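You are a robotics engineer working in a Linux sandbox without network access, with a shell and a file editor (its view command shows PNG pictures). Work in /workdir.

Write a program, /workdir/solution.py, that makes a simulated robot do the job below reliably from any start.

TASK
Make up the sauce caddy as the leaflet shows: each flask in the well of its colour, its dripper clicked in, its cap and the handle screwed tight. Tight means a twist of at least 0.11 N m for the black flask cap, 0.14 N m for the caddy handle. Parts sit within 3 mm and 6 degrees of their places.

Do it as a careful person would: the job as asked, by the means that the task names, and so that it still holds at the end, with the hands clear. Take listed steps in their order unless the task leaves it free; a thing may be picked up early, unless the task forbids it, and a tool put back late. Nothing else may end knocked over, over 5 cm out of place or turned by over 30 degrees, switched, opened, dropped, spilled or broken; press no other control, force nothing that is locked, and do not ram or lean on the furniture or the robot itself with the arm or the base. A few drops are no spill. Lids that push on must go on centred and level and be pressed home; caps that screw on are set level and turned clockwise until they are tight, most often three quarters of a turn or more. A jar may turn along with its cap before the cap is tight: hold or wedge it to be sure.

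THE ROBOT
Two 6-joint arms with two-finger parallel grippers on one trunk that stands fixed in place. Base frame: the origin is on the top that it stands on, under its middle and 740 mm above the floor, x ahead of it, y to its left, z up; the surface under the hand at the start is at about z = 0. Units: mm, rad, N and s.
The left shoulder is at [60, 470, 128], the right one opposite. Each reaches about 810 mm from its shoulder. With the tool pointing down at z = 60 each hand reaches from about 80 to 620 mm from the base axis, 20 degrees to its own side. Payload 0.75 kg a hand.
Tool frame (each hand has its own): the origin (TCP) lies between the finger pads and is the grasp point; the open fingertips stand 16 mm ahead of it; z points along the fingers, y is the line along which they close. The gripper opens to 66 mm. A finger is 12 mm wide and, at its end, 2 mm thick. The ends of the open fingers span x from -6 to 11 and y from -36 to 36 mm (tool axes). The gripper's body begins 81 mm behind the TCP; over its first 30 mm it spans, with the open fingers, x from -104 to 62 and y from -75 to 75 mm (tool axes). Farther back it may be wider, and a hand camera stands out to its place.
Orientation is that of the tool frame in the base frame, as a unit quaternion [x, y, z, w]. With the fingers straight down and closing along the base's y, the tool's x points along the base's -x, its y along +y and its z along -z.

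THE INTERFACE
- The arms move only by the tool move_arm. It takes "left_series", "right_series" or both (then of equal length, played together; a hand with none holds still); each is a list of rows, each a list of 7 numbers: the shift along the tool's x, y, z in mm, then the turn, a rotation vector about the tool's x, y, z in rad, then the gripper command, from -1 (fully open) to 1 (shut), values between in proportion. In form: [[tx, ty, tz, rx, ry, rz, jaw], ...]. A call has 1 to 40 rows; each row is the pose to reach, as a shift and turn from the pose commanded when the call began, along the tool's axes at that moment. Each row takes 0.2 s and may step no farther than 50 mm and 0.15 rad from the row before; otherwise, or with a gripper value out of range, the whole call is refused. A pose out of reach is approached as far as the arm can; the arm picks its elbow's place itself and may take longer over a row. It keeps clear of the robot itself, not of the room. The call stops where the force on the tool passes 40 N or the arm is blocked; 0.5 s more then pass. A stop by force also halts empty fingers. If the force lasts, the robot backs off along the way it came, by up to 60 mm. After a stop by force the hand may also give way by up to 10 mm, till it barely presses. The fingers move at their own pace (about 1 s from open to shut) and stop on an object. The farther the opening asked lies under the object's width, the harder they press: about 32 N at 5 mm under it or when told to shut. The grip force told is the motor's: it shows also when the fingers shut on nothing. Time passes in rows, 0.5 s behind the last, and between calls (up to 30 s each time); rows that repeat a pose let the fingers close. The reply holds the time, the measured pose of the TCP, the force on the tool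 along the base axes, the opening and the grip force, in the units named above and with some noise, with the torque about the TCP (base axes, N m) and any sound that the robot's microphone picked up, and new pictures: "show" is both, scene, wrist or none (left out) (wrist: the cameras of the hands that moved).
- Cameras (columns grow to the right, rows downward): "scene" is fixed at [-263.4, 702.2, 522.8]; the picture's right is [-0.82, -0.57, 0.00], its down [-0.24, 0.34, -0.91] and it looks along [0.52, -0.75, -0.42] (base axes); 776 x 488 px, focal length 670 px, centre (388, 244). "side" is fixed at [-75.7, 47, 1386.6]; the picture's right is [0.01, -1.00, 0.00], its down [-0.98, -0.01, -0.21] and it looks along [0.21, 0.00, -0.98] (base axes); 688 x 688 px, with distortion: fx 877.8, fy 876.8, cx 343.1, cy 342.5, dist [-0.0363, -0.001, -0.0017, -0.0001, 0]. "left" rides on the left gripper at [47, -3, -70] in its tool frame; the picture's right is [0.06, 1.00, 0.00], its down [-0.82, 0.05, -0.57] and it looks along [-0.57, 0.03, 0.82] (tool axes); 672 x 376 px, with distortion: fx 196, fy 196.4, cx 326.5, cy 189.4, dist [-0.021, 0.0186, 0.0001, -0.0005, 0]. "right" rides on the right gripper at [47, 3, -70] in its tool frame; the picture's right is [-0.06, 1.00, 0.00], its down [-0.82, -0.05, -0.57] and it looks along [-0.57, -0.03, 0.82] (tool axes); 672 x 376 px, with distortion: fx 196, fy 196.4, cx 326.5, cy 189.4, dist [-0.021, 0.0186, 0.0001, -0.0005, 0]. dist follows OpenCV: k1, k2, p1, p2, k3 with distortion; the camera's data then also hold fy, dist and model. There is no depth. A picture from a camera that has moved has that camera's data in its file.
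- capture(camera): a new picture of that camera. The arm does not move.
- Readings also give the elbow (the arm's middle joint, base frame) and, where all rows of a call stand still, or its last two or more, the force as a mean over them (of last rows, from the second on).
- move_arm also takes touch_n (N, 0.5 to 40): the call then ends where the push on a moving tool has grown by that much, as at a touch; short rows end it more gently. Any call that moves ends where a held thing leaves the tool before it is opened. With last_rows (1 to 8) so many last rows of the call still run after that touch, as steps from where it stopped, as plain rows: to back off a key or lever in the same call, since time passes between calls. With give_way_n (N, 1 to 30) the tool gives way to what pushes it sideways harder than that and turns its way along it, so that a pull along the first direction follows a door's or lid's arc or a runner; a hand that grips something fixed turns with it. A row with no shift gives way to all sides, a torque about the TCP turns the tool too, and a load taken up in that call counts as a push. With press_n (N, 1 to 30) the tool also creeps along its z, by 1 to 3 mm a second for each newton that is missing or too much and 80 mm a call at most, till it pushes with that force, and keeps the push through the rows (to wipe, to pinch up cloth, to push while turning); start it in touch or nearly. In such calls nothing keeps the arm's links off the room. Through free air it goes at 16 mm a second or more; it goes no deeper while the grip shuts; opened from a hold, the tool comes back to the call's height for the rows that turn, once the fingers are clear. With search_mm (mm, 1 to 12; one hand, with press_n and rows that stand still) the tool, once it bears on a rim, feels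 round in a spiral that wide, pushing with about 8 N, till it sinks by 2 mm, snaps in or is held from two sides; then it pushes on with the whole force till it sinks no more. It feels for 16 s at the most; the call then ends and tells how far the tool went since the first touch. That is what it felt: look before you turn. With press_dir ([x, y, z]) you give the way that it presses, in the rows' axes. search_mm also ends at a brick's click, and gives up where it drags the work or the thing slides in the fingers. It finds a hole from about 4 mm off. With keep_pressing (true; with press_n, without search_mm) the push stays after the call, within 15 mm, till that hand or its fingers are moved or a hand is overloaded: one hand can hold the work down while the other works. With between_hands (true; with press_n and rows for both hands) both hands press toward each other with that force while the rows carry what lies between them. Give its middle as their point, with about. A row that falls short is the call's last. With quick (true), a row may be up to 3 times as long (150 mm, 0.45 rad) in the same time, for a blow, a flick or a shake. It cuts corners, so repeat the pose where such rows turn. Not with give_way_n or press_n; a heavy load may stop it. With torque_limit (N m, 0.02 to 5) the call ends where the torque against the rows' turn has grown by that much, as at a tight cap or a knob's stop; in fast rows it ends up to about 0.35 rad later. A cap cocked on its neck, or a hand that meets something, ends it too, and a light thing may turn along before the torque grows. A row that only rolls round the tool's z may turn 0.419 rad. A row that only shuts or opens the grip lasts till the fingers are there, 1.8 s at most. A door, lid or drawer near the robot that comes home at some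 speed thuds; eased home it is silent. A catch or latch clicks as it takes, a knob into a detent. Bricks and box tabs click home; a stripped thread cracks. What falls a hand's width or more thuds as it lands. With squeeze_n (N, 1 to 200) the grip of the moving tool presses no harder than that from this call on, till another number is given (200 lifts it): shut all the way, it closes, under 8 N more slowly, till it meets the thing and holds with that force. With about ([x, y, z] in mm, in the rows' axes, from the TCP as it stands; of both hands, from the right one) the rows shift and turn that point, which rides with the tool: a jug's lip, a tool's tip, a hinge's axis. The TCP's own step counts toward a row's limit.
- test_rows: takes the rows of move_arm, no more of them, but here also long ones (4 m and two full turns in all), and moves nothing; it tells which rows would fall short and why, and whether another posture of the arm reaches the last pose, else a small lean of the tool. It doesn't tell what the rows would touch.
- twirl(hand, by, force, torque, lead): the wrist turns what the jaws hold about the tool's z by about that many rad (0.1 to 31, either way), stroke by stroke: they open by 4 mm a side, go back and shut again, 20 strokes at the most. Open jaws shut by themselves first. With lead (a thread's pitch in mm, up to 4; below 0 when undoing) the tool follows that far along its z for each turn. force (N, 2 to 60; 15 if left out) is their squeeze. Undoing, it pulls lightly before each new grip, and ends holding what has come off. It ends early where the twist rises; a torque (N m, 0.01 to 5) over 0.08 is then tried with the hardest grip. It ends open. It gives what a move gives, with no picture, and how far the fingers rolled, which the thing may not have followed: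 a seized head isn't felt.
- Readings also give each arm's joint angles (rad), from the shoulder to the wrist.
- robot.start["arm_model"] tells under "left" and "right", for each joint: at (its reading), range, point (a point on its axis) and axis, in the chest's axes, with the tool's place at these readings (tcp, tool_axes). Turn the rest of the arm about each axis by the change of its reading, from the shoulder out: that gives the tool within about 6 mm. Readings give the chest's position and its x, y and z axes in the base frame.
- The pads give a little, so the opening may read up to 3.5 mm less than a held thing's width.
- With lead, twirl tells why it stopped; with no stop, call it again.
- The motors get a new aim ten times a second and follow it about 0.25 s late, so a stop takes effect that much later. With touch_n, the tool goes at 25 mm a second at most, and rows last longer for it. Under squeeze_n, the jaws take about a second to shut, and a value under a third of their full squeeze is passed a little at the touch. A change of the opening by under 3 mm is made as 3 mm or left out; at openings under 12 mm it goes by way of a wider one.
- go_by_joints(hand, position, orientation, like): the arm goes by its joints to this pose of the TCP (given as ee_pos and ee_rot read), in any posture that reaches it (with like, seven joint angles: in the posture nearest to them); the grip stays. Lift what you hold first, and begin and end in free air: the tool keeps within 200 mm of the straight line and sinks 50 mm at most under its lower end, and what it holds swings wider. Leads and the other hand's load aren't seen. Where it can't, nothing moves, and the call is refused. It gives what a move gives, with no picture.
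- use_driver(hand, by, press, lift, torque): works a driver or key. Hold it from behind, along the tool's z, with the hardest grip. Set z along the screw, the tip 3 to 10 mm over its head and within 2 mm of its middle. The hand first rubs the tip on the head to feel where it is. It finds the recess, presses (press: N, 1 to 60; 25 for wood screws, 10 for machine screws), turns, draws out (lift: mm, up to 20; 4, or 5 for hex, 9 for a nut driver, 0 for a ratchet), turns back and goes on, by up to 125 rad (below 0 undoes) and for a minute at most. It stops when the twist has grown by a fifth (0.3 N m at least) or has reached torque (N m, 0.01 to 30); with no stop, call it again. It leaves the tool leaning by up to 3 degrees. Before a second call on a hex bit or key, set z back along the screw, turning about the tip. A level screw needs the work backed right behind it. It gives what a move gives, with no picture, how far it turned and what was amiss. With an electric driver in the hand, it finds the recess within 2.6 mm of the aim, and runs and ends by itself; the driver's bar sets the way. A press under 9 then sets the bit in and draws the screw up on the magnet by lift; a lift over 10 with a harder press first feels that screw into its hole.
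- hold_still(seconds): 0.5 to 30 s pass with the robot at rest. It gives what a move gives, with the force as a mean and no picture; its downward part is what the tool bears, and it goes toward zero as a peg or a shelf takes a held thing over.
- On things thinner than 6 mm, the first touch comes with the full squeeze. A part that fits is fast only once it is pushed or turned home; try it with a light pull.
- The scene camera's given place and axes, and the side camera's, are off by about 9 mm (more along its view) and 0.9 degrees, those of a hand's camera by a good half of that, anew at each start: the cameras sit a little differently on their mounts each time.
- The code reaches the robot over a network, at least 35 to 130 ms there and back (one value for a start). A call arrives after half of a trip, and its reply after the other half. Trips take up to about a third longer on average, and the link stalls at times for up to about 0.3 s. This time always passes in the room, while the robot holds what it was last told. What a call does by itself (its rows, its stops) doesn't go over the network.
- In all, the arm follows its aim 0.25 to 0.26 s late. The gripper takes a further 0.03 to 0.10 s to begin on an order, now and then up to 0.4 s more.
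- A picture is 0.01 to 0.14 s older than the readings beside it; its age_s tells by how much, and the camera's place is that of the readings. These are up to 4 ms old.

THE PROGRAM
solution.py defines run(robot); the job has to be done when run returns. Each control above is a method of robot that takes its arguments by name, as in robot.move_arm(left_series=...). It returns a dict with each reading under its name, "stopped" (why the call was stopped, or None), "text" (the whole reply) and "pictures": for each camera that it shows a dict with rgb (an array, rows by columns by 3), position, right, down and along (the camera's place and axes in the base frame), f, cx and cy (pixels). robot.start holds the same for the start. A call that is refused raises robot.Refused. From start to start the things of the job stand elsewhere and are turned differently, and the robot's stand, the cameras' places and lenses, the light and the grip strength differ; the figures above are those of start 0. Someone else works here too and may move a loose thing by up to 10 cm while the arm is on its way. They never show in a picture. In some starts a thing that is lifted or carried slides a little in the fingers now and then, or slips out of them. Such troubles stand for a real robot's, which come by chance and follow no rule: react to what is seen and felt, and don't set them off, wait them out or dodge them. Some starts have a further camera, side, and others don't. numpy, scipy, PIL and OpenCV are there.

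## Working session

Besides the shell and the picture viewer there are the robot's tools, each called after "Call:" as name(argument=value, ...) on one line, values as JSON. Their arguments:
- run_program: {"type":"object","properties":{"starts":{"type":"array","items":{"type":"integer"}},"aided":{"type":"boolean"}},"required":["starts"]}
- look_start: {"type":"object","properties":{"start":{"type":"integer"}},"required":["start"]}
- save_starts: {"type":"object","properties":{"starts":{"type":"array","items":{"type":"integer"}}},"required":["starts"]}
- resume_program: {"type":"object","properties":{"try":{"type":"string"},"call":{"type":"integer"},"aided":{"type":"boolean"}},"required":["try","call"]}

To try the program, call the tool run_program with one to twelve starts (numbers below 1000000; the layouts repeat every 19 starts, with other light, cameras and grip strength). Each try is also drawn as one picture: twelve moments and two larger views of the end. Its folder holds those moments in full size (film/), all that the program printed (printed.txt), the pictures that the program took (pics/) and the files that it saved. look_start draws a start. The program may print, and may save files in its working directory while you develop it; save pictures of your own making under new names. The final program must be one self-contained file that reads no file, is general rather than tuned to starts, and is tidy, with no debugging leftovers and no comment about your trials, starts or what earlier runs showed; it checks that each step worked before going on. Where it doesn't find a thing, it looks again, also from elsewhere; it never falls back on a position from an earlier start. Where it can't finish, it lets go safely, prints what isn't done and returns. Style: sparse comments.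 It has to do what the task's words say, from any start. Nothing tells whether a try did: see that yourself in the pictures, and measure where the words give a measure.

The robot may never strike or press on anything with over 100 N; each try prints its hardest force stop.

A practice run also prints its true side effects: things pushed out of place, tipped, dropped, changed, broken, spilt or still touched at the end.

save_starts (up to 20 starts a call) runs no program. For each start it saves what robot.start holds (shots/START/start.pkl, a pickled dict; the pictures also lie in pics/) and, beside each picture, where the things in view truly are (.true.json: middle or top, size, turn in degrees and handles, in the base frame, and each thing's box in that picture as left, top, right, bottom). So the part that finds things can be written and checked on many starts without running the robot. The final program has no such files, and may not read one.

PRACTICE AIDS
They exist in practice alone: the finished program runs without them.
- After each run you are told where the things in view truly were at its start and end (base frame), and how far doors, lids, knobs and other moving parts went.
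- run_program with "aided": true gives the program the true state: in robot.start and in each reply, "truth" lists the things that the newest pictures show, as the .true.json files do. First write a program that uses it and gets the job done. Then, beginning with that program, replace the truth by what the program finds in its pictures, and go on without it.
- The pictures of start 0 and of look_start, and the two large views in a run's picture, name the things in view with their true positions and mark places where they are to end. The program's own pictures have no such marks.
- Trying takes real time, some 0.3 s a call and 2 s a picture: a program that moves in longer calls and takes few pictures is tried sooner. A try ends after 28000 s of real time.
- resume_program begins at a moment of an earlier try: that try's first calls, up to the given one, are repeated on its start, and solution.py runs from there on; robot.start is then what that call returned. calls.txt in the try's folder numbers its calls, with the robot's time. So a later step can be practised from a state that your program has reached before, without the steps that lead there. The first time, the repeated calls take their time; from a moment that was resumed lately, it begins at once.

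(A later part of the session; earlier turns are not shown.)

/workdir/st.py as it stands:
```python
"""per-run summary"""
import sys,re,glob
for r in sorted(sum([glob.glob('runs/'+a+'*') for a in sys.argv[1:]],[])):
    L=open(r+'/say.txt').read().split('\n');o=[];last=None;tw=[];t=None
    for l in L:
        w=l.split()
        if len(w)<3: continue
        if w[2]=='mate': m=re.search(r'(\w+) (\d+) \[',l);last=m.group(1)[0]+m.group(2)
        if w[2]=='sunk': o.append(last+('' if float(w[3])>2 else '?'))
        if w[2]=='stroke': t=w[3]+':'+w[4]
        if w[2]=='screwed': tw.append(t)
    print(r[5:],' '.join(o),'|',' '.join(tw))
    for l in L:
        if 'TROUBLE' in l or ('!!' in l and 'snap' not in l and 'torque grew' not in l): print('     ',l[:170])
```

Call:
run_program(starts=[114,115,116,117,119,120,122,123,124,128,130,132], aided=true)

```text
start 114: the program ran to its end; ended at 1311 s after 705 calls; force stops 0; side effects: none; picture: runs/040_start114/film.png
truly, at the start (base frame, mm): sauce caddy middle [281.0, 52.0, 20.0], turned -85.0 degrees; red sauce flask middle [242.0, 180.0, 62.0], turned 144.0 degrees; yellow sauce flask middle [357.0, 323.0, 62.0], turned -52.0 degrees; green sauce flask middle [122.0, 262.0, 62.0], turned -52.0 degrees; brown sauce flask middle [172.0, 355.0, 62.0], turned -129.0 degrees; white dripper middle [295.0, -119.0, 34.0], turned -92.0 degrees; black flask cap middle [139.0, -217.0, 16.0], turned 78.0 degrees; white dripper middle [294.0, -161.0, 34.0], turned -92.0 degrees; black flask cap middle [470.0, -184.0, 16.0], turned 75.0 degrees; white dripper middle [293.0, -203.0, 34.0], turned -92.0 degrees; black flask cap middle [382.0, -308.0, 16.0], turned 177.0 degrees; white dripper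 middle [292.0, -245.0, 34.0], turned -92.0 degrees; black flask cap middle [218.0, -293.0, 16.0], turned -160.0 degrees; caddy handle middle [140.0, -72.0, 10.0], turned 1.0 degrees; dripper holder middle [293.0, -203.0, 15.0], turned -92.0 degrees; leaflet middle [598.0, 141.0, 133.0], turned -86.0 degrees
truly, at the end (base frame, mm): sauce caddy middle [281.0, 52.0, 20.0], turned -86.0 degrees; red sauce flask middle [315.0, 92.0, 70.0], turned 92.0 degrees; yellow sauce flask middle [321.0, 18.0, 70.0], turned -88.0 degrees; green sauce flask middle [241.0, 86.0, 70.0], turned -88.0 degrees; brown sauce flask middle [247.0, 12.0, 70.0], turned -88.0 degrees; white dripper middle [315.0, 92.0, 136.0], turned -88.0 degrees; black flask cap middle [321.0, 18.0, 135.0], turned 65.0 degrees; white dripper middle [241.0, 86.0, 136.0], turned -73.0 degrees; black flask cap middle [241.0, 86.0, 135.0], turned 120.0 degrees; white dripper middle [247.0, 12.0, 136.0], turned -73.0 degrees; black flask cap middle [315.0, 92.0, 135.0], turned 60.0 degrees; white dripper middle [321.0, 18.0, 136.0], turned -74.0 degrees; black flask cap middle [247.0, 12.0, 135.0], turned -22.0 degrees; caddy handle middle [281.0, 52.0, 115.0], turned -146.0 degrees; dripper holder middle [291.0, -207.0, 15.0], turned -91.0 degrees
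missing []
cpu 58 calls 705

start 115: the program ran to its end; ended at 1518 s after 838 calls; force stops 0; side effects: none; picture: runs/040_start115/film.png
truly, at the start (base frame, mm): sauce caddy middle [144.0, 61.0, 20.0], turned -173.0 degrees; red sauce flask middle [-27.0, 209.0, 62.0], turned -73.0 degrees; yellow sauce flask middle [214.0, 351.0, 62.0], turned -35.0 degrees; green sauce flask middle [294.0, 88.0, 62.0], turned -175.0 degrees; brown sauce flask middle [259.0, 280.0, 62.0], turned -106.0 degrees; white dripper middle [220.0, -121.0, 34.0], turned -90.0 degrees; black flask cap middle [24.0, 104.0, 16.0], turned -41.0 degrees; white dripper middle [220.0, -163.0, 34.0], turned -90.0 degrees; black flask cap middle [-35.0, -198.0, 16.0], turned 108.0 degrees; white dripper middle [220.0, -205.0, 34.0], turned -90.0 degrees; black flask cap middle [294.0, -227.0, 16.0], turned 136.0 degrees; white dripper middle [220.0, -247.0, 34.0], turned -90.0 degrees; black flask cap middle [94.0, -93.0, 16.0], turned -34.0 degrees; caddy handle middle [301.0, -59.0, 10.0], turned -60.0 degrees; dripper holder middle [220.0, -205.0, 15.0], turned -90.0 degrees; leaflet middle [517.0, -15.0, 133.0], turned -89.0 degrees
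truly, at the end (base frame, mm): sauce caddy middle [144.0, 60.0, 20.0], turned -173.0 degrees; red sauce flask middle [185.0, 28.0, 70.0], turned -86.0 degrees; yellow sauce flask middle [111.0, 19.0, 70.0], turned -86.0 degrees; green sauce flask middle [176.0, 102.0, 70.0], turned -176.0 degrees; brown sauce flask middle [102.0, 93.0, 70.0], turned -86.0 degrees; white dripper middle [176.0, 102.0, 136.0], turned -85.0 degrees; black flask cap middle [102.0, 93.0, 135.0], turned -44.0 degrees; white dripper middle [111.0, 19.0, 136.0], turned -131.0 degrees; black flask cap middle [111.0, 19.0, 135.0], turned 23.0 degrees; white dripper middle [185.0, 28.0, 136.0], turned -72.0 degrees; black flask cap middle [185.0, 28.0, 135.0], turned 155.0 degrees; white dripper middle [102.0, 93.0, 136.0], turned -40.0 degrees; black flask cap middle [176.0, 102.0, 135.0], turned -75.0 degrees; caddy handle middle [144.0, 60.0, 115.0], turned -158.0 degrees; dripper holder middle [218.0, -209.0, 15.0], turned -89.0 degrees
missing []
cpu 50 calls 838

start 116: the program ran to its end; ended at 1261 s after 674 calls; force stops 0; side effects: none; picture: runs/040_start116/film.png
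truly, at the start (base frame, mm): sauce caddy middle [293.0, 90.0, 20.0], turned 84.0 degrees; red sauce flask middle [450.0, 60.0, 62.0], turned -130.0 degrees; yellow sauce flask middle [134.0, 20.0, 62.0], turned -148.0 degrees; green sauce flask middle [313.0, 260.0, 62.0], turned -19.0 degrees; brown sauce flask middle [104.0, 260.0, 62.0], turned -121.0 degrees; white dripper middle [309.0, -86.0, 34.0], turned -96.0 degrees; black flask cap middle [472.0, -140.0, 16.0], turned 77.0 degrees; white dripper middle [304.0, -127.0, 34.0], turned -96.0 degrees; black flask cap middle [360.0, -333.0, 16.0], turned 66.0 degrees; white dripper middle [300.0, -169.0, 34.0], turned -96.0 degrees; black flask cap middle [217.0, -148.0, 16.0], turned -147.0 degrees; white dripper middle [296.0, -211.0, 34.0], turned -96.0 degrees; black flask cap middle [122.0, -245.0, 16.0], turned -73.0 degrees; caddy handle middle [272.0, -64.0, 10.0], turned -58.0 degrees; dripper holder middle [300.0, -169.0, 15.0], turned -96.0 degrees; leaflet middle [616.0, -48.0, 133.0], turned -86.0 degrees
truly, at the end (base frame, mm): sauce caddy middle [293.0, 89.0, 20.0], turned 84.0 degrees; red sauce flask middle [252.0, 56.0, 70.0], turned 171.0 degrees; yellow sauce flask middle [260.0, 130.0, 70.0], turned 171.0 degrees; green sauce flask middle [326.0, 48.0, 70.0], turned -9.0 degrees; brown sauce flask middle [334.0, 121.0, 70.0], turned -99.0 degrees; white dripper middle [260.0, 130.0, 136.0], turned -99.0 degrees; black flask cap middle [326.0, 48.0, 135.0], turned 112.0 degrees; white dripper middle [334.0, 121.0, 136.0], turned -83.0 degrees; black flask cap middle [260.0, 130.0, 135.0], turned -109.0 degrees; white dripper middle [326.0, 48.0, 136.0], turned -83.0 degrees;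 black flask cap middle [334.0, 121.0, 135.0], turned -121.0 degrees; white dripper middle [252.0, 56.0, 136.0], turned -84.0 degrees; black flask cap middle [252.0, 56.0, 135.0], turned -83.0 degrees; caddy handle middle [293.0, 89.0, 115.0], turned -145.0 degrees; dripper holder middle [299.0, -170.0, 15.0], turned -96.0 degrees
missing []
cpu 41 calls 674

start 117: the program ran to its end; ended at 1359 s after 769 calls; force stops 0; side effects: none; picture: runs/040_start117/film.png
truly, at the start (base frame, mm): sauce caddy middle [211.0, 47.0, 20.0], turned 177.0 degrees; red sauce flask middle [347.0, -44.0, 62.0], turned -36.0 degrees; yellow sauce flask middle [410.0, 226.0, 62.0], turned -18.0 degrees; green sauce flask middle [202.0, 262.0, 62.0], turned -6.0 degrees; brown sauce flask middle [287.0, 303.0, 62.0], turned 14.0 degrees; white dripper middle [364.0, -123.0, 34.0], turned -106.0 degrees; black flask cap middle [88.0, -299.0, 16.0], turned -131.0 degrees; white dripper middle [352.0, -163.0, 34.0], turned -106.0 degrees; black flask cap middle [246.0, -323.0, 16.0], turned -174.0 degrees; white dripper middle [341.0, -204.0, 34.0], turned -106.0 degrees; black flask cap middle [57.0, -139.0, 16.0], turned 6.0 degrees; white dripper middle [330.0, -244.0, 34.0], turned -106.0 degrees; black flask cap middle [120.0, -232.0, 16.0], turned 108.0 degrees; caddy handle middle [364.0, -291.0, 10.0], turned -53.0 degrees; dripper holder middle [341.0, -204.0, 15.0], turned -106.0 degrees; leaflet middle [601.0, 89.0, 133.0], turned -97.0 degrees
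truly, at the end (base frame, mm): sauce caddy middle [212.0, 47.0, 20.0], turned 176.0 degrees; red sauce flask middle [246.0, 7.0, 70.0], turned -6.0 degrees; yellow sauce flask middle [172.0, 12.0, 70.0], turned -4.0 degrees; green sauce flask middle [251.0, 81.0, 70.0], turned -6.0 degrees; brown sauce flask middle [177.0, 85.0, 70.0], turned -4.0 degrees; white dripper middle [172.0, 12.0, 136.0], turned -79.0 degrees; black flask cap middle [172.0, 12.0, 135.0], turned -149.0 degrees; white dripper middle [251.0, 81.0, 136.0], turned -82.0 degrees; black flask cap middle [246.0, 7.0, 135.0], turned -150.0 degrees; white dripper middle [177.0, 85.0, 136.0], turned -65.0 degrees; black flask cap middle [177.0, 85.0, 135.0], turned -27.0 degrees; white dripper middle [246.0, 7.0, 136.0], turned -81.0 degrees; black flask cap middle [251.0, 81.0, 135.0], turned 72.0 degrees; caddy handle middle [212.0, 47.0, 115.0], turned -123.0 degrees; dripper holder middle [340.0, -208.0, 15.0], turned -106.0 degrees
missing []
cpu 44 calls 769

start 119: the program ran to its end; ended at 1362 s after 699 calls; force stops 0; side effects: none; picture: runs/040_start119/film.png
truly, at the start (base frame, mm): sauce caddy middle [327.0, -84.0, 20.0], turned 169.0 degrees; red sauce flask middle [110.0, -55.0, 62.0], turned -175.0 degrees; yellow sauce flask middle [359.0, 178.0, 62.0], turned 87.0 degrees; green sauce flask middle [216.0, 61.0, 62.0], turned -119.0 degrees; brown sauce flask middle [84.0, 64.0, 62.0], turned 32.0 degrees; white dripper middle [274.0, -218.0, 34.0], turned -66.0 degrees; black flask cap middle [177.0, -110.0, 16.0], turned 166.0 degrees; white dripper middle [291.0, -256.0, 34.0], turned -66.0 degrees; black flask cap middle [189.0, -185.0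, 16.0], turned -12.0 degrees; white dripper middle [307.0, -295.0, 34.0], turned -66.0 degrees; black flask cap middle [163.0, -277.0, 16.0], turned 15.0 degrees; white dripper middle [324.0, -333.0, 34.0], turned -66.0 degrees; black flask cap middle [447.0, -331.0, 16.0], turned 33.0 degrees; caddy handle middle [261.0, -459.0, 10.0], turned 35.0 degrees; dripper holder middle [307.0, -295.0, 15.0], turned -66.0 degrees; leaflet middle [618.0, -63.0, 133.0], turned -94.0 degrees
truly, at the end (base frame, mm): sauce caddy middle [327.0, -83.0, 20.0], turned 169.0 degrees; red sauce flask middle [356.0, -126.0, 70.0], turned 76.0 degrees; yellow sauce flask middle [283.0, -112.0, 70.0], turned -14.0 degrees; green sauce flask middle [370.0, -54.0, 70.0], turned -14.0 degrees; brown sauce flask middle [298.0, -40.0, 70.0], turned 76.0 degrees; white dripper middle [356.0, -126.0, 136.0], turned -13.0 degrees; black flask cap middle [356.0, -126.0, 135.0], turned 72.0 degrees; white dripper middle [283.0, -112.0, 136.0], turned -44.0 degrees; black flask cap middle [298.0, -40.0, 135.0], turned -72.0 degrees; white dripper middle [370.0, -54.0, 136.0], turned 63.0 degrees; black flask cap middle [370.0, -54.0, 135.0], turned 136.0 degrees; white dripper middle [298.0, -40.0, 136.0], turned -29.0 degrees; black flask cap middle [283.0, -112.0, 135.0], turned 83.0 degrees; caddy handle middle [327.0, -83.0, 115.0], turned 125.0 degrees; dripper holder middle [305.0, -297.0, 15.0], turned -66.0 degrees
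missing []
cpu 58 calls 699

start 120: the program ran to its end; ended at 1722 s after 900 calls; force stops 0; side effects: none; picture: runs/040_start120/film.png
truly, at the start (base frame, mm): sauce caddy middle [419.0, 85.0, 20.0], turned 100.0 degrees; red sauce flask middle [462.0, 229.0, 62.0], turned 170.0 degrees; yellow sauce flask middle [457.0, 336.0, 62.0], turned -69.0 degrees; green sauce flask middle [216.0, 49.0, 62.0], turned 60.0 degrees; brown sauce flask middle [350.0, 348.0, 62.0], turned 158.0 degrees; white dripper middle [431.0, -47.0, 34.0], turned -89.0 degrees; black flask cap middle [359.0, -225.0, 16.0], turned -173.0 degrees; white dripper middle [432.0, -89.0, 34.0], turned -89.0 degrees; black flask cap middle [197.0, -333.0, 16.0], turned 119.0 degrees; white dripper middle [433.0, -131.0, 34.0], turned -89.0 degrees; black flask cap middle [275.0, -193.0, 16.0], turned 47.0 degrees; white dripper middle [434.0, -173.0, 34.0], turned -89.0 degrees; black flask cap middle [202.0, -200.0, 16.0], turned -39.0 degrees; caddy handle middle [273.0, -287.0, 10.0], turned -76.0 degrees; dripper holder middle [433.0, -131.0, 15.0], turned -89.0 degrees; leaflet middle [656.0, 77.0, 133.0], turned -91.0 degrees
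truly, at the end (base frame, mm): sauce caddy middle [420.0, 88.0, 20.0], turned 96.0 degrees; red sauce flask middle [386.0, 47.0, 70.0], turned -177.0 degrees; yellow sauce flask middle [379.0, 121.0, 70.0], turned -177.0 degrees; green sauce flask middle [460.0, 54.0, 70.0], turned 3.0 degrees; brown sauce flask middle [453.0, 128.0, 70.0], turned 93.0 degrees; white dripper middle [460.0, 54.0, 136.0], turned -58.0 degrees; black flask cap middle [386.0, 47.0, 135.0], turned 26.0 degrees; white dripper middle [453.0, 128.0, 136.0], turned -57.0 degrees; black flask cap middle [379.0, 121.0, 135.0], turned -104.0 degrees; white dripper middle [386.0, 47.0, 136.0], turned -88.0 degrees; black flask cap middle [460.0, 54.0, 135.0], turned 57.0 degrees; white dripper middle [379.0, 121.0, 136.0], turned 168.0 degrees; black flask cap middle [453.0, 128.0, 135.0], turned -4.0 degrees; caddy handle middle [420.0, 88.0, 115.0], turned -129.0 degrees; dripper holder middle [431.0, -135.0, 15.0], turned -89.0 degrees
missing []
cpu 51 calls 900

start 122: the program ran to its end; ended at 1332 s after 704 calls; force stops 0; side effects: none; picture: runs/040_start122/film.png
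truly, at the start (base frame, mm): sauce caddy middle [314.0, -30.0, 20.0], turned -10.0 degrees; red sauce flask middle [232.0, 200.0, 62.0], turned 143.0 degrees; yellow sauce flask middle [283.0, 313.0, 62.0], turned -144.0 degrees; green sauce flask middle [252.0, 97.0, 62.0], turned 74.0 degrees; brown sauce flask middle [77.0, 139.0, 62.0], turned -108.0 degrees; white dripper middle [270.0, -171.0, 34.0], turned -90.0 degrees; black flask cap middle [189.0, -342.0, 16.0], turned -147.0 degrees; white dripper middle [270.0, -213.0, 34.0], turned -90.0 degrees; black flask cap middle [382.0, -246.0, 16.0], turned 13.0 degrees; white dripper middle [270.0, -255.0, 34.0], turned -90.0 degrees; black flask cap middle [187.0, -203.0, 16.0], turned 155.0 degrees; white dripper middle [270.0, -297.0, 34.0], turned -90.0 degrees; black flask cap middle [223.0, -417.0, 16.0], turned -155.0 degrees; caddy handle middle [13.0, -150.0, 10.0], turned -116.0 degrees; dripper holder middle [270.0, -255.0, 15.0], turned -90.0 degrees
truly, at the end (base frame, mm): sauce caddy middle [315.0, -30.0, 20.0], turned -10.0 degrees; red sauce flask middle [284.0, 13.0, 70.0], turned 77.0 degrees; yellow sauce flask middle [357.0, 1.0, 70.0], turned 168.0 degrees; green sauce flask middle [272.0, -60.0, 70.0], turned 78.0 degrees; brown sauce flask middle [345.0, -72.0, 70.0], turned -103.0 degrees; white dripper middle [284.0, 13.0, 136.0], turned -88.0 degrees; black flask cap middle [345.0, -72.0, 135.0], turned -154.0 degrees; white dripper middle [272.0, -60.0, 136.0], turned -88.0 degrees; black flask cap middle [357.0, 1.0, 135.0], turned 42.0 degrees; white dripper middle [345.0, -72.0, 136.0], turned -87.0 degrees; black flask cap middle [284.0, 13.0, 135.0], turned 142.0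 degrees; white dripper middle [357.0, 1.0, 136.0], turned -73.0 degrees; black flask cap middle [272.0, -60.0, 135.0], turned -123.0 degrees; caddy handle middle [315.0, -30.0, 115.0], turned -160.0 degrees; dripper holder middle [268.0, -257.0, 15.0], turned -89.0 degrees
missing []
cpu 59 calls 704

start 123: the program ran to its end; ended at 1942 s after 952 calls; force stops 0; side effects: none; picture: runs/040_start123/film.png
truly, at the start (base frame, mm): sauce caddy middle [413.0, 64.0, 20.0], turned -111.0 degrees; red sauce flask middle [452.0, 288.0, 62.0], turned 180.0 degrees; yellow sauce flask middle [344.0, 231.0, 62.0], turned 144.0 degrees; green sauce flask middle [227.0, 147.0, 62.0], turned 101.0 degrees; brown sauce flask middle [257.0, 376.0, 62.0], turned -64.0 degrees; white dripper middle [370.0, -71.0, 34.0], turned -90.0 degrees; black flask cap middle [219.0, -273.0, 16.0], turned 37.0 degrees; white dripper middle [370.0, -113.0, 34.0], turned -90.0 degrees; black flask cap middle [507.0, -109.0, 16.0], turned 3.0 degrees; white dripper middle [370.0, -155.0, 34.0], turned -90.0 degrees; black flask cap middle [495.0, -292.0, 16.0], turned -17.0 degrees; white dripper middle [370.0, -197.0, 34.0], turned -90.0 degrees; black flask cap middle [501.0, -224.0, 16.0], turned -140.0 degrees; caddy handle middle [238.0, -331.0, 10.0], turned -73.0 degrees; dripper holder middle [370.0, -155.0, 15.0], turned -90.0 degrees; leaflet middle [666.0, 162.0, 133.0], turned -86.0 degrees
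truly, at the end (base frame, mm): sauce caddy middle [413.0, 64.0, 20.0], turned -112.0 degrees; red sauce flask middle [461.0, 85.0, 70.0], turned 156.0 degrees; yellow sauce flask middle [434.0, 16.0, 70.0], turned 155.0 degrees; green sauce flask middle [392.0, 112.0, 70.0], turned 155.0 degrees; brown sauce flask middle [365.0, 44.0, 70.0], turned -24.0 degrees; white dripper middle [461.0, 85.0, 136.0], turned -115.0 degrees; black flask cap middle [461.0, 85.0, 135.0], turned 178.0 degrees; white dripper middle [392.0, 112.0, 136.0], turned -85.0 degrees; black flask cap middle [434.0, 16.0, 135.0], turned 24.0 degrees; white dripper middle [434.0, 16.0, 136.0], turned -55.0 degrees; black flask cap middle [365.0, 44.0, 135.0], turned 30.0 degrees; white dripper middle [365.0, 44.0, 136.0], turned -85.0 degrees; black flask cap middle [392.0, 112.0, 135.0], turned -15.0 degrees; caddy handle middle [238.0, -331.0, 10.0], turned -73.0 degrees; leaflet middle [666.0, 162.0, 133.0], turned -86.0 degrees; dripper holder middle [369.0, -157.0, 15.0], turned -90.0 degrees
484 the cap is not where it was
715 the cap is out of reach
748 the cap is out of reach
782 the cap is out of reach
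816 the cap is out of reach
850 the cap is out of reach
884 the cap is out of reach
918 the cap is out of reach
952 the cap is out of reach
gave up
cpu 174 calls 952

start 124: the program ran to its end; ended at 1543 s after 818 calls; force stops 0; side effects: none; picture: runs/040_start124/film.png
truly, at the start (base frame, mm): sauce caddy middle [313.0, -7.0, 20.0], turned 165.0 degrees; red sauce flask middle [205.0, 203.0, 62.0], turned 3.0 degrees; yellow sauce flask middle [310.0, 158.0, 62.0], turned -148.0 degrees; green sauce flask middle [-1.0, 170.0, 62.0], turned -41.0 degrees; brown sauce flask middle [120.0, 182.0, 62.0], turned 93.0 degrees; white dripper middle [212.0, -181.0, 34.0], turned -97.0 degrees; black flask cap middle [357.0, -181.0, 16.0], turned -112.0 degrees; white dripper middle [206.0, -222.0, 34.0], turned -97.0 degrees; black flask cap middle [97.0, -332.0, 16.0], turned -10.0 degrees; white dripper middle [201.0, -264.0, 34.0], turned -97.0 degrees; black flask cap middle [179.0, -64.0, 16.0], turned 88.0 degrees; white dripper middle [196.0, -306.0, 34.0], turned -97.0 degrees; black flask cap middle [92.0, -116.0, 16.0], turned -30.0 degrees; caddy handle middle [244.0, -290.0, 10.0], turned -29.0 degrees; dripper holder middle [201.0, -264.0, 15.0], turned -97.0 degrees; leaflet middle [549.0, -119.0, 133.0], turned -91.0 degrees
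truly, at the end (base frame, mm): sauce caddy middle [312.0, -7.0, 20.0], turned 163.0 degrees; red sauce flask middle [337.0, -53.0, 70.0], turned -20.0 degrees; yellow sauce flask middle [266.0, -32.0, 70.0], turned -109.0 degrees; green sauce flask middle [358.0, 17.0, 70.0], turned 71.0 degrees; brown sauce flask middle [287.0, 39.0, 70.0], turned 162.0 degrees; white dripper middle [266.0, -32.0, 136.0], turned -109.0 degrees; black flask cap middle [337.0, -53.0, 135.0], turned -87.0 degrees; white dripper middle [337.0, -53.0, 136.0], turned -95.0 degrees; black flask cap middle [266.0, -32.0, 135.0], turned -29.0 degrees; white dripper middle [287.0, 39.0, 136.0], turned -93.0 degrees; black flask cap middle [287.0, 39.0, 135.0], turned -176.0 degrees; white dripper middle [358.0, 17.0, 136.0], turned -94.0 degrees; black flask cap middle [358.0, 17.0, 135.0], turned 56.0 degrees; caddy handle middle [312.0, -7.0, 115.0], turned -166.0 degrees; dripper holder middle [200.0, -266.0, 15.0], turned -97.0 degrees
421 the cap is not where it was
missing []
cpu 67 calls 818

start 128: the program ran to its end; ended at 1383 s after 714 calls; force stops 0; side effects: none; picture: runs/040_start128/film.png
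truly, at the start (base frame, mm): sauce caddy middle [243.0, 23.0, 20.0], turned -83.0 degrees; red sauce flask middle [319.0, 260.0, 62.0], turned 122.0 degrees; yellow sauce flask middle [325.0, 180.0, 62.0], turned 38.0 degrees; green sauce flask middle [217.0, 235.0, 62.0], turned 132.0 degrees; brown sauce flask middle [114.0, 159.0, 62.0], turned 19.0 degrees; white dripper middle [312.0, -102.0, 34.0], turned -88.0 degrees; black flask cap middle [228.0, -142.0, 16.0], turned -168.0 degrees; white dripper middle [313.0, -144.0, 34.0], turned -88.0 degrees; black flask cap middle [427.0, -79.0, 16.0], turned 119.0 degrees; white dripper middle [314.0, -186.0, 34.0], turned -88.0 degrees; black flask cap middle [139.0, -181.0, 16.0], turned 138.0 degrees; white dripper middle [316.0, -228.0, 34.0], turned -88.0 degrees; black flask cap middle [437.0, -168.0, 16.0], turned -108.0 degrees; caddy handle middle [85.0, -252.0, 10.0], turned -78.0 degrees; dripper holder middle [314.0, -186.0, 15.0], turned -88.0 degrees; leaflet middle [589.0, 34.0, 133.0], turned -95.0 degrees
truly, at the end (base frame, mm): sauce caddy middle [242.0, 23.0, 20.0], turned -83.0 degrees; red sauce flask middle [275.0, 64.0, 70.0], turned 94.0 degrees; yellow sauce flask middle [283.0, -10.0, 70.0], turned 94.0 degrees; green sauce flask middle [201.0, 55.0, 70.0], turned 94.0 degrees; brown sauce flask middle [210.0, -18.0, 70.0], turned 94.0 degrees; white dripper middle [201.0, 55.0, 136.0], turned -56.0 degrees; black flask cap middle [210.0, -18.0, 135.0], turned -119.0 degrees; white dripper middle [275.0, 64.0, 136.0], turned -71.0 degrees; black flask cap middle [275.0, 64.0, 135.0], turned 130.0 degrees; white dripper middle [210.0, -18.0, 136.0], turned -71.0 degrees; black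 flask cap middle [201.0, 55.0, 135.0], turned 143.0 degrees; white dripper middle [283.0, -10.0, 136.0], turned -71.0 degrees; black flask cap middle [283.0, -10.0, 135.0], turned -137.0 degrees; caddy handle middle [242.0, 23.0, 115.0], turned -143.0 degrees; dripper holder middle [314.0, -190.0, 15.0], turned -88.0 degrees
missing []
cpu 39 calls 714

start 130: the program ran to its end; ended at 1479 s after 785 calls; force stops 0; side effects: none; picture: runs/040_start130/film.png
truly, at the start (base frame, mm): sauce caddy middle [318.0, -45.0, 20.0], turned -92.0 degrees; red sauce flask middle [354.0, 125.0, 62.0], turned 80.0 degrees; yellow sauce flask middle [285.0, 142.0, 62.0], turned 25.0 degrees; green sauce flask middle [135.0, 250.0, 62.0], turned 131.0 degrees; brown sauce flask middle [450.0, 91.0, 62.0], turned -113.0 degrees; white dripper middle [401.0, -179.0, 34.0], turned -94.0 degrees; black flask cap middle [293.0, -214.0, 16.0], turned -115.0 degrees; white dripper middle [398.0, -221.0, 34.0], turned -94.0 degrees; black flask cap middle [117.0, -164.0, 16.0], turned 83.0 degrees; white dripper middle [395.0, -263.0, 34.0], turned -94.0 degrees; black flask cap middle [198.0, -268.0, 16.0], turned -131.0 degrees; white dripper middle [392.0, -304.0, 34.0], turned -94.0 degrees; black flask cap middle [207.0, -427.0, 16.0], turned -100.0 degrees; caddy handle middle [475.0, -33.0, 10.0], turned -13.0 degrees; dripper holder middle [395.0, -263.0, 15.0], turned -94.0 degrees; leaflet middle [654.0, 2.0, 133.0], turned -83.0 degrees
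truly, at the end (base frame, mm): sauce caddy middle [316.0, -45.0, 20.0], turned -94.0 degrees; red sauce flask middle [355.0, -11.0, 70.0], turned 84.0 degrees; yellow sauce flask middle [350.0, -85.0, 70.0], turned -6.0 degrees; green sauce flask middle [281.0, -6.0, 70.0], turned 83.0 degrees; brown sauce flask middle [276.0, -80.0, 70.0], turned -96.0 degrees; white dripper middle [355.0, -11.0, 136.0], turned -81.0 degrees; black flask cap middle [355.0, -11.0, 135.0], turned -104.0 degrees; white dripper middle [276.0, -80.0, 136.0], turned -82.0 degrees; black flask cap middle [350.0, -85.0, 135.0], turned 62.0 degrees; white dripper middle [350.0, -85.0, 136.0], turned -66.0 degrees; black flask cap middle [281.0, -6.0, 135.0], turned -124.0 degrees; white dripper middle [281.0, -6.0, 136.0], turned -52.0 degrees; black flask cap middle [276.0, -80.0, 135.0], turned -60.0 degrees; caddy handle middle [316.0, -45.0, 115.0], turned 83.0 degrees; dripper holder middle [391.0, -266.0, 15.0], turned -93.0 degrees
missing []
cpu 60 calls 785

start 132: the program ran to its end; ended at 1392 s after 734 calls; force stops 0; side effects: none; picture: runs/040_start132/film.png
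truly, at the start (base frame, mm): sauce caddy middle [297.0, 59.0, 20.0], turned -8.0 degrees; red sauce flask middle [245.0, 412.0, 62.0], turned -86.0 degrees; yellow sauce flask middle [209.0, 249.0, 62.0], turned -72.0 degrees; green sauce flask middle [320.0, 262.0, 62.0], turned -179.0 degrees; brown sauce flask middle [386.0, 385.0, 62.0], turned 145.0 degrees; white dripper middle [393.0, -63.0, 34.0], turned -95.0 degrees; black flask cap middle [334.0, -298.0, 16.0], turned 180.0 degrees; white dripper middle [389.0, -105.0, 34.0], turned -95.0 degrees; black flask cap middle [255.0, -146.0, 16.0], turned -81.0 degrees; white dripper middle [386.0, -146.0, 34.0], turned -95.0 degrees; black flask cap middle [520.0, -189.0, 16.0], turned -178.0 degrees; white dripper middle [382.0, -188.0, 34.0], turned -95.0 degrees; black flask cap middle [274.0, -308.0, 16.0], turned 99.0 degrees; caddy handle middle [126.0, -172.0, 10.0], turned 102.0 degrees; dripper holder middle [386.0, -146.0, 15.0], turned -95.0 degrees; leaflet middle [645.0, 107.0, 133.0], turned -101.0 degrees
truly, at the end (base frame, mm): sauce caddy middle [297.0, 58.0, 20.0], turned -9.0 degrees; red sauce flask middle [266.0, 100.0, 70.0], turned 169.0 degrees; yellow sauce flask middle [339.0, 89.0, 70.0], turned -11.0 degrees; green sauce flask middle [255.0, 27.0, 70.0], turned 79.0 degrees; brown sauce flask middle [328.0, 16.0, 70.0], turned 79.0 degrees; black flask cap middle [328.0, 16.0, 135.0], turned -146.0 degrees; white dripper middle [255.0, 27.0, 136.0], turned -87.0 degrees; black flask cap middle [339.0, 89.0, 135.0], turned -63.0 degrees; white dripper middle [328.0, 16.0, 136.0], turned -71.0 degrees; black flask cap middle [266.0, 100.0, 135.0], turned -143.0 degrees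; white dripper middle [266.0, 100.0, 136.0], turned -74.0 degrees; black flask cap middle [255.0, 27.0, 135.0], turned 134.0 degrees; caddy handle middle [297.0, 58.0, 115.0], turned -99.0 degrees; dripper holder middle [382.0, -154.0, 15.0], turned -95.0 degrees
479 the cap is not where it was
missing []
cpu 45 calls 734
```

```bash
cd /workdir && python st.py 040; for r in 123 124 132; do echo == $r; n=$(grep -n "TROUBLE" runs/040_start$r/say.txt | head -1 | cut -d: -f1); sed -n "$((n-14)),$((n))p" runs/040_start$r/say.txt | sed -E 's/\| (red|yellow|green|brown|drippe)[^|]*//g' | cut -c1-250; done
```

```text
040_start114 f0 f0 f0 f0 d0 d0 d0 d0 c0 c0 c1 c0 h2 | 99:0.17 99:0.2 99:0.21 99:0.16 195:0.2
040_start115 f0 f0 f0 f0 d1 d0 d0 d0 c1 c1 c1 c1 h0 | 102:0.22 100:0.32 100:0.19 106:0.27 198:0.35
040_start116 f0 f0 f0 f0 d0 d0 d0 d0 c0 c0 c2 c0 h0 | 100:0.18 101:0.22 99:0.31 100:0.2 195:0.31
040_start117 f0 f0 f0 f1 d0 d0 d0 d0 c0 c0 c0 c0 h3? h9 | 99:0.33 103:0.195 99:0.21 105:0.185 195:0.24
040_start119 f0 f0 f1 f0 d0 d1 d0 d0 c0 c0 c0 c0 h0 | 99:0.19 100:0.3 100:0.31 101:0.29 198:0.26
040_start120 f1 f0 f0 f1 d0 d2 d3 d1 c0 c0 c0 c4 h0 | 101:0.44 99:0.39 99:0.29 105:0.25 195:0.3
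040_start122 f0 f0 f0 f0 d0 d0 d0 d0 c0 c0 c0 c0 h0 | 100:0.255 100:0.19 99:0.32 99:0.235 197:0.22
040_start123 f0 f0 f0 f0 d5 d0 d0 d0 c0 c0 c0 c0 | 99:0.2 99:0.25 99:0.33
      484 899s TROUBLE screw_cap the cap is not where it was < screw_cap:1686 screw:1606 need:1306
      715 1352s TROUBLE screw_cap the cap is out of reach < screw_cap:1681 fetch:1646 relay:1473
      748 1427s TROUBLE screw_cap the cap is out of reach < screw_cap:1681 fetch:1646 relay:1473
      782 1509s TROUBLE screw_cap the cap is out of reach < screw_cap:1681 fetch:1646 relay:1473
      816 1596s TROUBLE screw_cap the cap is out of reach < screw_cap:1681 fetch:1646 relay:1473
      850 1681s TROUBLE screw_cap the cap is out of reach < screw_cap:1681 fetch:1646 relay:1473
      884 1769s TROUBLE screw_cap the cap is out of reach < screw_cap:1681 fetch:1646 relay:1473
      918 1854s TROUBLE screw_cap the cap is out of reach < screw_cap:1681 fetch:1646 relay:1473
      952 1942s TROUBLE screw_cap the cap is out of reach < screw_cap:1681 fetch:1646 relay:1473
040_start124 f0 f0 f0 f0 d0 d0 d0 d0 c0 c2 c3 c0 h0 | 100:0.39 99:0.17 100:0.38 99:0.37 198:0.355
      421 753s TROUBLE screw_cap the cap is not where it was < screw_cap:1681 fetch:1644 take:1313 need:1306
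040_start128 f0 f0 f1 f0 d0 d0 d0 d0 c0 c0 c0 c0 h0 | 100:0.225 99:0.21 99:0.19 99:0.19 195:0.24
040_start130 f0 f1 f0 f0 d0 d0 d0 d0 c0 c0 c0 c1 h0? h7 | 99:0.39 100:0.35 99:0.2 99:0.34 195:0.19
040_start132 f0 f0 f1 f0 d0 d0 d0 d0 c0 c0 c0 c0 h0? h1 | 99:0.32 104:0.18 99:0.36 102:0.2 195:0.22
      479 879s TROUBLE screw_cap the cap is not where it was < screw_cap:1681 fetch:1644 take:1313 need:1306
== 123
469 874s    turn 25 88 0.11 26.2 [ 2.3 -3.6  3.5] [-2.17 -1.09  1.16] None
470 876s    turn 33 96 0.27 26.2 [ 4.4 -2.9  1.4] [-1.83  0.22  0.96] None
471 877s  stroke 96 0 0.09 [ -0.02  -0.04 111.  ]
473 885s       look 0.72 caddy n225 0.80 su1 [-0.   0.1 -0.2] | cap n140 0.91 su1 [0.1 0.  0.2] | cap n120 0.98 su28 [-0.1  0.   1. ]
474 887s         miss left [ 0.82 -0.03 -1.19] 0.69
475 889s         miss left [-0.29  0.77  0.48] 0.444
476 892s         miss left [ 0.72 -0.33 -1.26] 0.353
478 895s !! stopped in row 3 (left hand): the torque grew by the amount asked; the commanded pose is now the measured one
478 895s    turn 3 98 -0.08 26.2 [ 1.5 -0.6  1.3] [-1.23 -0.97 -0.05] stopped in row 3 (left hand): the torque grew by the amount asked; the commanded pose is now the measured one
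479 895s    turn 4 99 0.41 26.2 [-3.5  2.6 -1.3] [-1.8  -0.23 -0.06] None
480 896s    turn 5 100 0.51 26.6 [-7.8  6.6 -4.6] [-1.56  0.34  0.03] None
481 897s  stroke 100 0.32 0.09 [ -0.01  -0.04 111.  ]
483 899s       look 0.74 caddy n248 0.86 su1 [ 0.5  0.1 -0.5] | cap n93 0.82 su28 [0.3 0.1 0.5]
484 899s       look 0.72 caddy n274 0.77 su1 [ 0.   0.  -0.2] | cap n93 0.82 su24 [0.4 0.2 0.6]
484 899s TROUBLE screw_cap the cap is not where it was < screw_cap:1686 screw:1606 need:1306
== 124
408 734s         miss left [ 0.92  0.33 -2.46] 0.282
411 739s !! stopped in row 3 (left hand): the torque grew by the amount asked; the commanded pose is now the measured one
411 739s    turn 2 97 -0.18 26.4 [ 0.3 -0.4  1. ] [-0.44 -0.48 -0.07] stopped in row 3 (left hand): the torque grew by the amount asked; the commanded pose is now the measured one
412 740s    turn 3 98 0.48 26.8 [-1.9  0.5 -2.4] [-1.06 -0.55  0.11] None
413 741s    turn 4 99 0.08 26.8 [ 0.3 -1.2 -0.8] [-1.45 -0.62  0.65] None
414 742s  stroke 99 0.17 0.08 [ -0.34  -0.16 112.69]
416 744s       look 0.79 caddy n245 0.77 su6 [ 1.1 -1.5 -0.5] | cap n11 0.91 su0 [ 0.1  0.  -0. ] | cap n96 0.91 su5 [ 0.6 -0.   0.2]
416 744s screwed [  0.1   -0.11 112.92] 0.561
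416 744s OK screw_cap
416 744s fetch cap yellow flask 0.395 ('right', np.float64(0.0))
420 753s       look 0.89 caddy n244 0.88 su2 [ 0.5 -1.1  0.5] 
420 753s       look 0.00 cap n82 0.00 su0 [ 0. -0.  0.]
421 753s       look 0.88 caddy n245 0.87 su1 [-0.1 -0.1 -0. ] 
421 753s       look 0.00 cap n82 0.00 su0 [ 0. -0.  0.]
421 753s TROUBLE screw_cap the cap is not where it was < screw_cap:1681 fetch:1644 take:1313 need:1306
== 132
465 858s         miss left [ 0.01  0.84 -2.4 ] 0.444
466 860s         miss left [-0.3  -0.38  2.78] 0.353
467 863s         miss left [-0.49  0.24 -1.83] 0.312
469 865s !! stopped in row 3 (left hand): the torque grew by the amount asked; the commanded pose is now the measured one
469 865s    turn 2 97 -0.15 26.5 [-1.8  3.6 -0.1] [-0.55 -0.18 -0.05] stopped in row 3 (left hand): the torque grew by the amount asked; the commanded pose is now the measured one
470 867s    turn 3 98 0.46 26.9 [-5.   5.7 -0.4] [-1.48 -0.86  0.13] None
471 868s    turn 4 99 0.5 27.7 [-7.9  8.2 -0.1] [-2.79 -1.33  0.39] None
472 869s  stroke 99 0.36 0.1 [  0.51   0.16 111.75]
474 870s       look 0.83 caddy n322 0.74 su1 [ 0.   0.3 -0.1] | cap n29 1.00 su1 [-0.1  0.1  0. ] | cap n61 1.00 su1 [-0.1 -0.  -0.1] | cap n81 0.95 su5 [ 0.3  0.7 -0.1]
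474 870s screwed [  0.27   0.77 111.67] 0.632
474 870s OK screw_cap
474 870s fetch cap green flask 3.347 ('right', np.float64(10.000000000000028))
478 879s       look 0.00 cap n76 0.00 su0 [ 0. -0. -0.]
479 879s       look 0.00 cap n76 0.00 su0 [ 0. -0. -0.]
479 879s TROUBLE screw_cap the cap is not where it was < screw_cap:1681 fetch:1644 take:1313 need:1306
```

```bash
cd /workdir && cat src/p5_find.py; awk '$1>=484 && $1<=530' runs/040_start123/say.txt | grep -v "miss\|look" | cut -c1-200 | head -40
```

```text
# ---------------------------------------------------------------- finding things

# Ranges of brightness, log(red / green) and log(green / blue), all relative to the table top.
HUES = {'dark': ((0, .5), (-.2, .16), (-.5, .1)), 'wood': ((0, .9), (.17, .6), (-.15, .4)),
        'red': ((0, 3), (.5, 9), (-1, .4)), 'yellow': ((.25, 3), (-.05, .4), (.42, 9)),
        'green': ((0, 3), (-9, -.18), (-.1, 9)), 'brown': ((0, .8), (.13, .55), (-.15, .45)),
        'beech': ((.4, 1.4), (.06, .24), (.1, .5)), 'white': ((.9, 3), (-.2, .04), (-.4, -.06)),
        'pale': ((.5, 3), (-.2, .1), (-.5, -.07)), 'black': ((0, .75), (-.3, .12), (-.7, .03))}
CELL = 3.
TABLE = np.stack(np.meshgrid(np.arange(-130, 740, CELL), np.arange(-570, 570, CELL), 0, indexing='ij'), -1)[:, :, 0]


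def hue_map(shot, hue):
    image = shot.image(.7)
    logs = np.log(image + .03)
    features = image.mean(-1), logs[..., 0] - logs[..., 1], logs[..., 1] - logs[..., 2]
    return np.all([(f > low) & (f < high) for f, (low, high) in zip(features, HUES[hue])], 0).astype(np.float32)


def evidence(shots, hue, points):
    """The share of the shots, near ones counting most, that show this hue at each point."""
    total, weight = 0, 0.15
    for shot in shots:
        seen = apply(shot.view(), points)
        trust = shot.shows(seen) * (350 / np.maximum(norm(seen, axis=-1), 250)) ** 3
        total, weight = total + trust * sample(hue_map(shot, hue), shot.pixels(seen)), weight + trust
    return (total / weight).astype(np.float32)


def patch(x, y, hx, hy, radius=0):
    return x, y, -1e3, 1e3, hx, hy, radius


class Sign:
    """How a thing shows from above at a height: (hue, patches, gap to a band round them without that hue)."""

    def __init__(self, height, parts, yaws=(0,), rests=turns(1), sigma=level(4, .05)):
        self.height, self.parts, self.yaws, self.rests, self.sigma = height, parts, np.radians(yaws), rests, sigma

    def places(self, shots, allowed, count=5):
        """The likeliest places, each in all the rests that look alike from above."""
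        span = np.arange(-100, 101) * CELL
        offsets = np.stack(np.meshgrid(span, span, 0, indexing='ij'), -1)[:, :, 0]
        scores = np.zeros((len(self.yaws), *TABLE.shape[:2]), np.float32)
        for hue, patches, gap in self.parts:
            seen = evidence(shots, hue, TABLE + self.height * Z)
            for score, yaw in zip(scores, self.yaws):
                away = distance(patches, offsets @ spin(2, yaw))
                inside, band = away <= 0, (away > gap) & (away < 1.5 * gap + 6)
                score += cv2.filter2D(seen, -1, inside / inside.sum() - band / band.sum()) / len(self.parts)
        best = scores.max(0) * allowed
        for _ in range(count):
            at = np.unravel_index(best.argmax(), best.shape)
            if best[at] > 0.12:
                yaw = self.yaws[scores[:, at[0], at[1]].argmax()]
                yield pose(TABLE[at], spin(2, yaw)) @ self.rests
                best[norm(TABLE - TABLE[at], axis=-1) < 25] = 0


SIGNS = {
    'leaflet': [Sign(0, [('white', [patch(0, 6, 210, 6)], 3)], range(-135, -44, 2),
                     [pose(R=spin(0, -.47))], level(1, .01))],
    'caddy': [Sign(35, [('wood', [patch(0, 0, 75, 75, 75)], 30)], rests=turns(24)[:6], sigma=level(12, .1))],
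    'holder': [Sign(26, [('beech', [patch(0, 0, 104, 18)], 10), ('white', [patch(*s[:2, 3], 7, 7, 7) for s in SOCKETS], 8)],
                    range(0, 360, 4))],
    'cap': [Sign(16, [('dark', [patch(0, 0, 9, 9, 9)], 16)], sigma=level(4, 0))],
    'handle': [Sign(11, [('wood', [patch(73, 0, 10, 10, 10)], 10), ('yellow', [patch(-14, 0, 70, 3)], 6)],
                    range(0, 360, 3), [LYING[HANDLE]], level(3, .03, .004, .3))],
    **{hue + ' flask': [Sign(78, [(hue, [patch(0, 0, 15, 15, 15)], 20)], rests=turns(12)[:3], sigma=level(4, .2)),
                        Sign(30, [(hue, [patch(0, 0, 42, 18)], 8)], range(0, 180, 5),
                             [*turns(2) @ LYING[FLASK], *turns(2) @ FLASK_ON_BEVEL], level(6, .1))]
       for hue in WELLS},
}
# Small parts may come to rest anyhow: their hue, their radius and the turns from which to fit them.
TUMBLING = {CAP: ('black', 11, [np.eye(4), *turns(10) @ tipped(90), *turns(8) @ tipped(55), *turns(8) @ tipped(125), tipped(180)]),
            DRIPPER: ('pale', 6, [np.eye(4), *turns(9) @ tipped(115), *turns(8) @ tipped(65), *turns(10) @ tipped(90)])}


def mouth_fits(cap, shots):
    """Whether the end of a cap at this place that faces the cameras is pitch black just if it is the mouth."""
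    votes = 0
    for shot in shots:
        place = shot.view() @ cap
        facing = unit(inv(place)[:3, 3] - CAP.middle)[2]
        end = sample(shot.image(1), shot.pixels(apply(place, 2 * CAP.middle * (facing > 0)))).mean()
        votes += facing ** 3 * np.sign(end - .12)
    return votes > 0


class Finder(Cell):
    """Finds things by their colours, and makes sure of them by their edges."""

    def fit(self, thing, shots, most):
        """Measures a thing in the shots that show it best; returns the share of its edges found in them."""
        def shown(shot):
            view = shot.view()
            return len(Edges(shot, thing.model, view @ thing.place(), self.blockers(view, thing)).u)

        counts = np.array([shown(shot) for shot in shots])
        best = [k for k in np.argsort(-counts)[:most] if counts[k] > max(12, counts.max() / 4)]
        shares = [self.measure(shots[k], [thing]) for k in best]
        for arm in self.arms:
            arm.read(arm.reply)
        return counts[best] @ shares / (counts[best].sum() + 10)

    def detect(self, thing, shots):
        """Looks all over the table for a thing, apart from where others are known to stand."""
        allowed = self.clearance(TABLE + 10 * Z, thing) > 0
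        before = self.belief.save()
        best, after = SEEN, None
        for sign, guesses in ((sign, guesses) for sign in SIGNS[thing.name] for guesses in sign.places(shots, allowed)):
            for place in guesses:
                thing.put(place, sign.sigma)
                share = self.fit(thing, shots, 5) if thing.model.outlines else 1
                self.say_find(thing, place, share)  #dev
                if share > best:
                    best, after = share, self.belief.save()
                self.belief.load(before)
            if best > 0.62:
                break
        if after:
            self.belief.load(after)
            if thing is self.caddy:
                self.read_labels(shots)
        return after is not None

    def read_labels(self, shots):
        """Turns the caddy by the quarter turns that put its coloured labels right."""
        quarters = pose(R=spin(2, np.arange(4) * np.pi / 2))
        votes = sum(evidence(shots, hue, apply(self.caddy.place() @ quarters, [(x + d, np.sign(y) * 67, CADDY_TOP)
                                                                              for d in (-8, 0, 8)])).mean(1)
                    for hue, (x, y) in WELLS.items() if hue != 'brown')
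        self.caddy.put(self.caddy.place() @ quarters[votes.argmax()], level(1.5, .01))

    def inspect(self, spot):
        """Close shots of a spot from several sides."""
        for height in (60, 110, 170):
            tools = pose(spot) @ turns(4) @ pose((-35, 0, height), downward(0))
            costs = {arm: self.station(arm, tools, 20, OPEN, ()) for arm in self.free_arms()}
            arm = min(costs, key=lambda arm: np.minimum(costs[arm], 50).sum())
            tools, shots = tools[costs[arm] < np.inf], []
            if len(tools) > 1:
                arm.grip(OPEN)
                for tool in tools[np.argsort(arm.solve(tools)[:, 5])]:
                    self.travel(arm, tool)
                    shots.append(arm.shoot())
                return shots

    def blobs(self, thing, shots, near, reach):
        """The likeliest middles of a small part that lies on the table or on something low."""
        hue, radius, _ = TUMBLING[thing.model]
        offsets = np.moveaxis(np.mgrid[-reach:reach:4, -reach:reach:4, -19:66:4], 0, -1)
        points = offsets + near * (1, 1, 0)
        seen = evidence(shots, hue, points) ** 2
        score = ndimage.gaussian_filter(seen, radius / 6) - ndimage.gaussian_filter(seen, radius / 2)
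        score /= 1 + (norm(offsets, axis=-1) / 400) ** 2
        points, score = points[score > .08], score[score > .08]
        below = points - 1.6 * radius * Z
        free = (self.clearance(points, thing) > 1) & (np.minimum(below[:, 2], self.clearance(below, thing)) < 0)
        spots = []
        while free.any() and len(spots) < 4:
            apart = norm(points - points[(score * free).argmax()], axis=1)
            spots.append(np.average(points, 0, score * (apart < 1.5 * radius)))
            free &= apart > 3.5 * radius
        return spots

    def converge(self, thing, place, shots):
        """Fits a small part from a rough guess, changing no belief; returns its share of edges and its place."""
        before = self.belief.save()
        thing.put(place, level(2, .2, .05, 2))
        share = self.fit(thing, shots, 4)
        if share > .4:
            thing.loosen(level(.4, .04, .04, .4))
            self.fit(thing, shots, 4)
            share = self.fit(thing, shots, 4)
        place = thing.local
        self.belief.load(before)
        free = self.clearance(apply(place, thing.model.middle), thing) > 1
        self.say_find(thing, place, share)  #dev
        return share * free * (thing.model is not CAP or mouth_fits(place, shots)), place

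    def search(self, thing, shots, near):
        """Finds a small part, however it lies, by going close to what may be it."""
        for spot in self.blobs(thing, shots, near, 320):
            close = self.inspect(spot)
            for middle in self.blobs(thing, close, spot, 28)[:2] if close else ():
                guesses = pose(middle) @ TUMBLING[thing.model][2] @ pose(-thing.model.middle)
                share, place = max((self.converge(thing, guess, close) for guess in guesses), key=lambda fit: fit[0])
                if share > 0.68:
                    thing.put(place, level(1.5, .05, .03, .7))
                    return True
        return False

    def survey(self):
        shots = []
        for arm in self.arms:
            views = self.sweep(arm, SURVEYS[0])
            arm.table_colour = np.median(np.vstack([shot.rgb[shot.free > 5][::50] for shot in views]), 0)
            self.fit_fingers(arm, views)
            shots += views
        if self.study(shots):
            self.find_again()
        for dripper, socket in zip(self.drippers, SOCKETS):
            dripper.put(socket, level(.3, .001), self.holder)

    def study(self, shots):
        """Checks or finds all that stands on the table, and the part that is sought; returns what is missing.

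        The caddy comes first, since the sight of it straightens out both arms.
        """
        if self.leaflet.local is None:
            if self.detect(self.caddy, shots):
                self.fit(self.caddy, shots, len(shots))
            self.detect(self.leaflet, shots)
        lost = [thing for thing in self.things if thing.model.outlines and not thing.parent
                and (thing.name in SIGNS if thing.local is None else self.fit(thing, shots, 4) < SEEN)]
        if self.sought not in (None, self.caddy) and self.sought.root() not in lost:
            lost.append(self.sought)
        old = {thing: (thing.parent, thing.local, thing.place()) for thing in lost}
        for thing in lost:
            thing.parent = thing.local = None
        small = [thing for thing in lost if thing.model in TUMBLING and old[thing][2] is not None]
        missing = [thing for thing in lost if thing not in small and not self.detect(thing, shots)]
        for thing in missing:
            thing.parent, thing.local, _ = old[thing]
        missing += [thing for thing in small if not self.search(thing, shots, old[thing][2][:3, 3])]
        for thing in missing:
            thing.parent, thing.local, _ = old[thing]
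        if self.sought and not any(self.sought.rides_on(thing) for thing in missing):
            self.sought = None
        return missing

    def find_again(self):
        """Looks the table over afresh, and also from elsewhere while something is still sought."""
        shots = []
        for views in SURVEYS[::-1]:
            shots += [shot for arm in self.free_arms() for shot in self.sweep(arm, views)]
            unknown = [thing for thing in self.study(shots) if thing.local is None]
            if not unknown and not self.sought:
                return
        thing, self.sought = self.sought or unknown[0], None
        raise Trouble('the %s cannot be found' % thing.name)


484 899s TROUBLE screw_cap the cap is not where it was < screw_cap:1686 screw:1606 need:1306
516 957s    find cap [ 504. -112.] 0.91
516 957s    find cap [ 485. -113.] 0.14
516 957s    find cap [ 488. -123.] 0.0
516 957s    find cap [ 499. -129.] 0.52
516 957s    find cap [ 506. -129.] 0.14
516 957s    find cap [ 514. -123.] 0.15
516 957s    find cap [ 514. -112.] 0.5
516 957s    find cap [ 514. -104.] 0.2
516 957s    find cap [ 508. -100.] 0.43
516 957s    find cap [496. -98.] 0.14
516 957s    find cap [ 488. -104.] 0.15
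516 957s    find cap [ 485. -111.] 0.36
516 957s    find cap [ 491. -123.] 0.0
516 957s    find cap [ 501. -127.] 0.37
516 957s    find cap [ 510. -123.] 0.0
516 957s    find cap [ 512. -112.] 0.45
516 957s    find cap [ 507. -105.] 0.31
516 957s    find cap [ 506. -101.] 0.42
516 957s    find cap [ 491. -104.] 0.37
516 957s    find cap [ 485. -108.] 0.49
516 957s    find cap [ 491. -123.] 0.0
516 957s    find cap [ 505. -129.] 0.48
516 957s    find cap [ 510. -123.] 0.19
516 957s    find cap [ 514. -113.] 0.37
516 957s    find cap [ 509. -106.] 0.25
516 957s    find cap [ 501. -100.] 0.37
516 957s    find cap [ 491. -104.] 0.0
516 957s    find cap [ 501. -111.] 0.51
516 957s    find cap [ 507. -110.] 0.85
516 957s    find cap [ 490. -103.] 0.27
516 957s    find cap [ 498. -113.] 0.32
516 957s    find cap [ 505. -118.] 0.39
516 957s    find cap [ 519. -128.] 0.36
516 957s    find cap [ 525. -115.] 0.59
516 957s    find cap [ 529. -109.] 0.44
516 957s    find cap [523. -99.] 0.16
516 957s    find cap [514. -88.] 0.35
516 957s    find cap [508. -92.] 0.27
516 957s    find cap [ 497. -100.] 0.47
```

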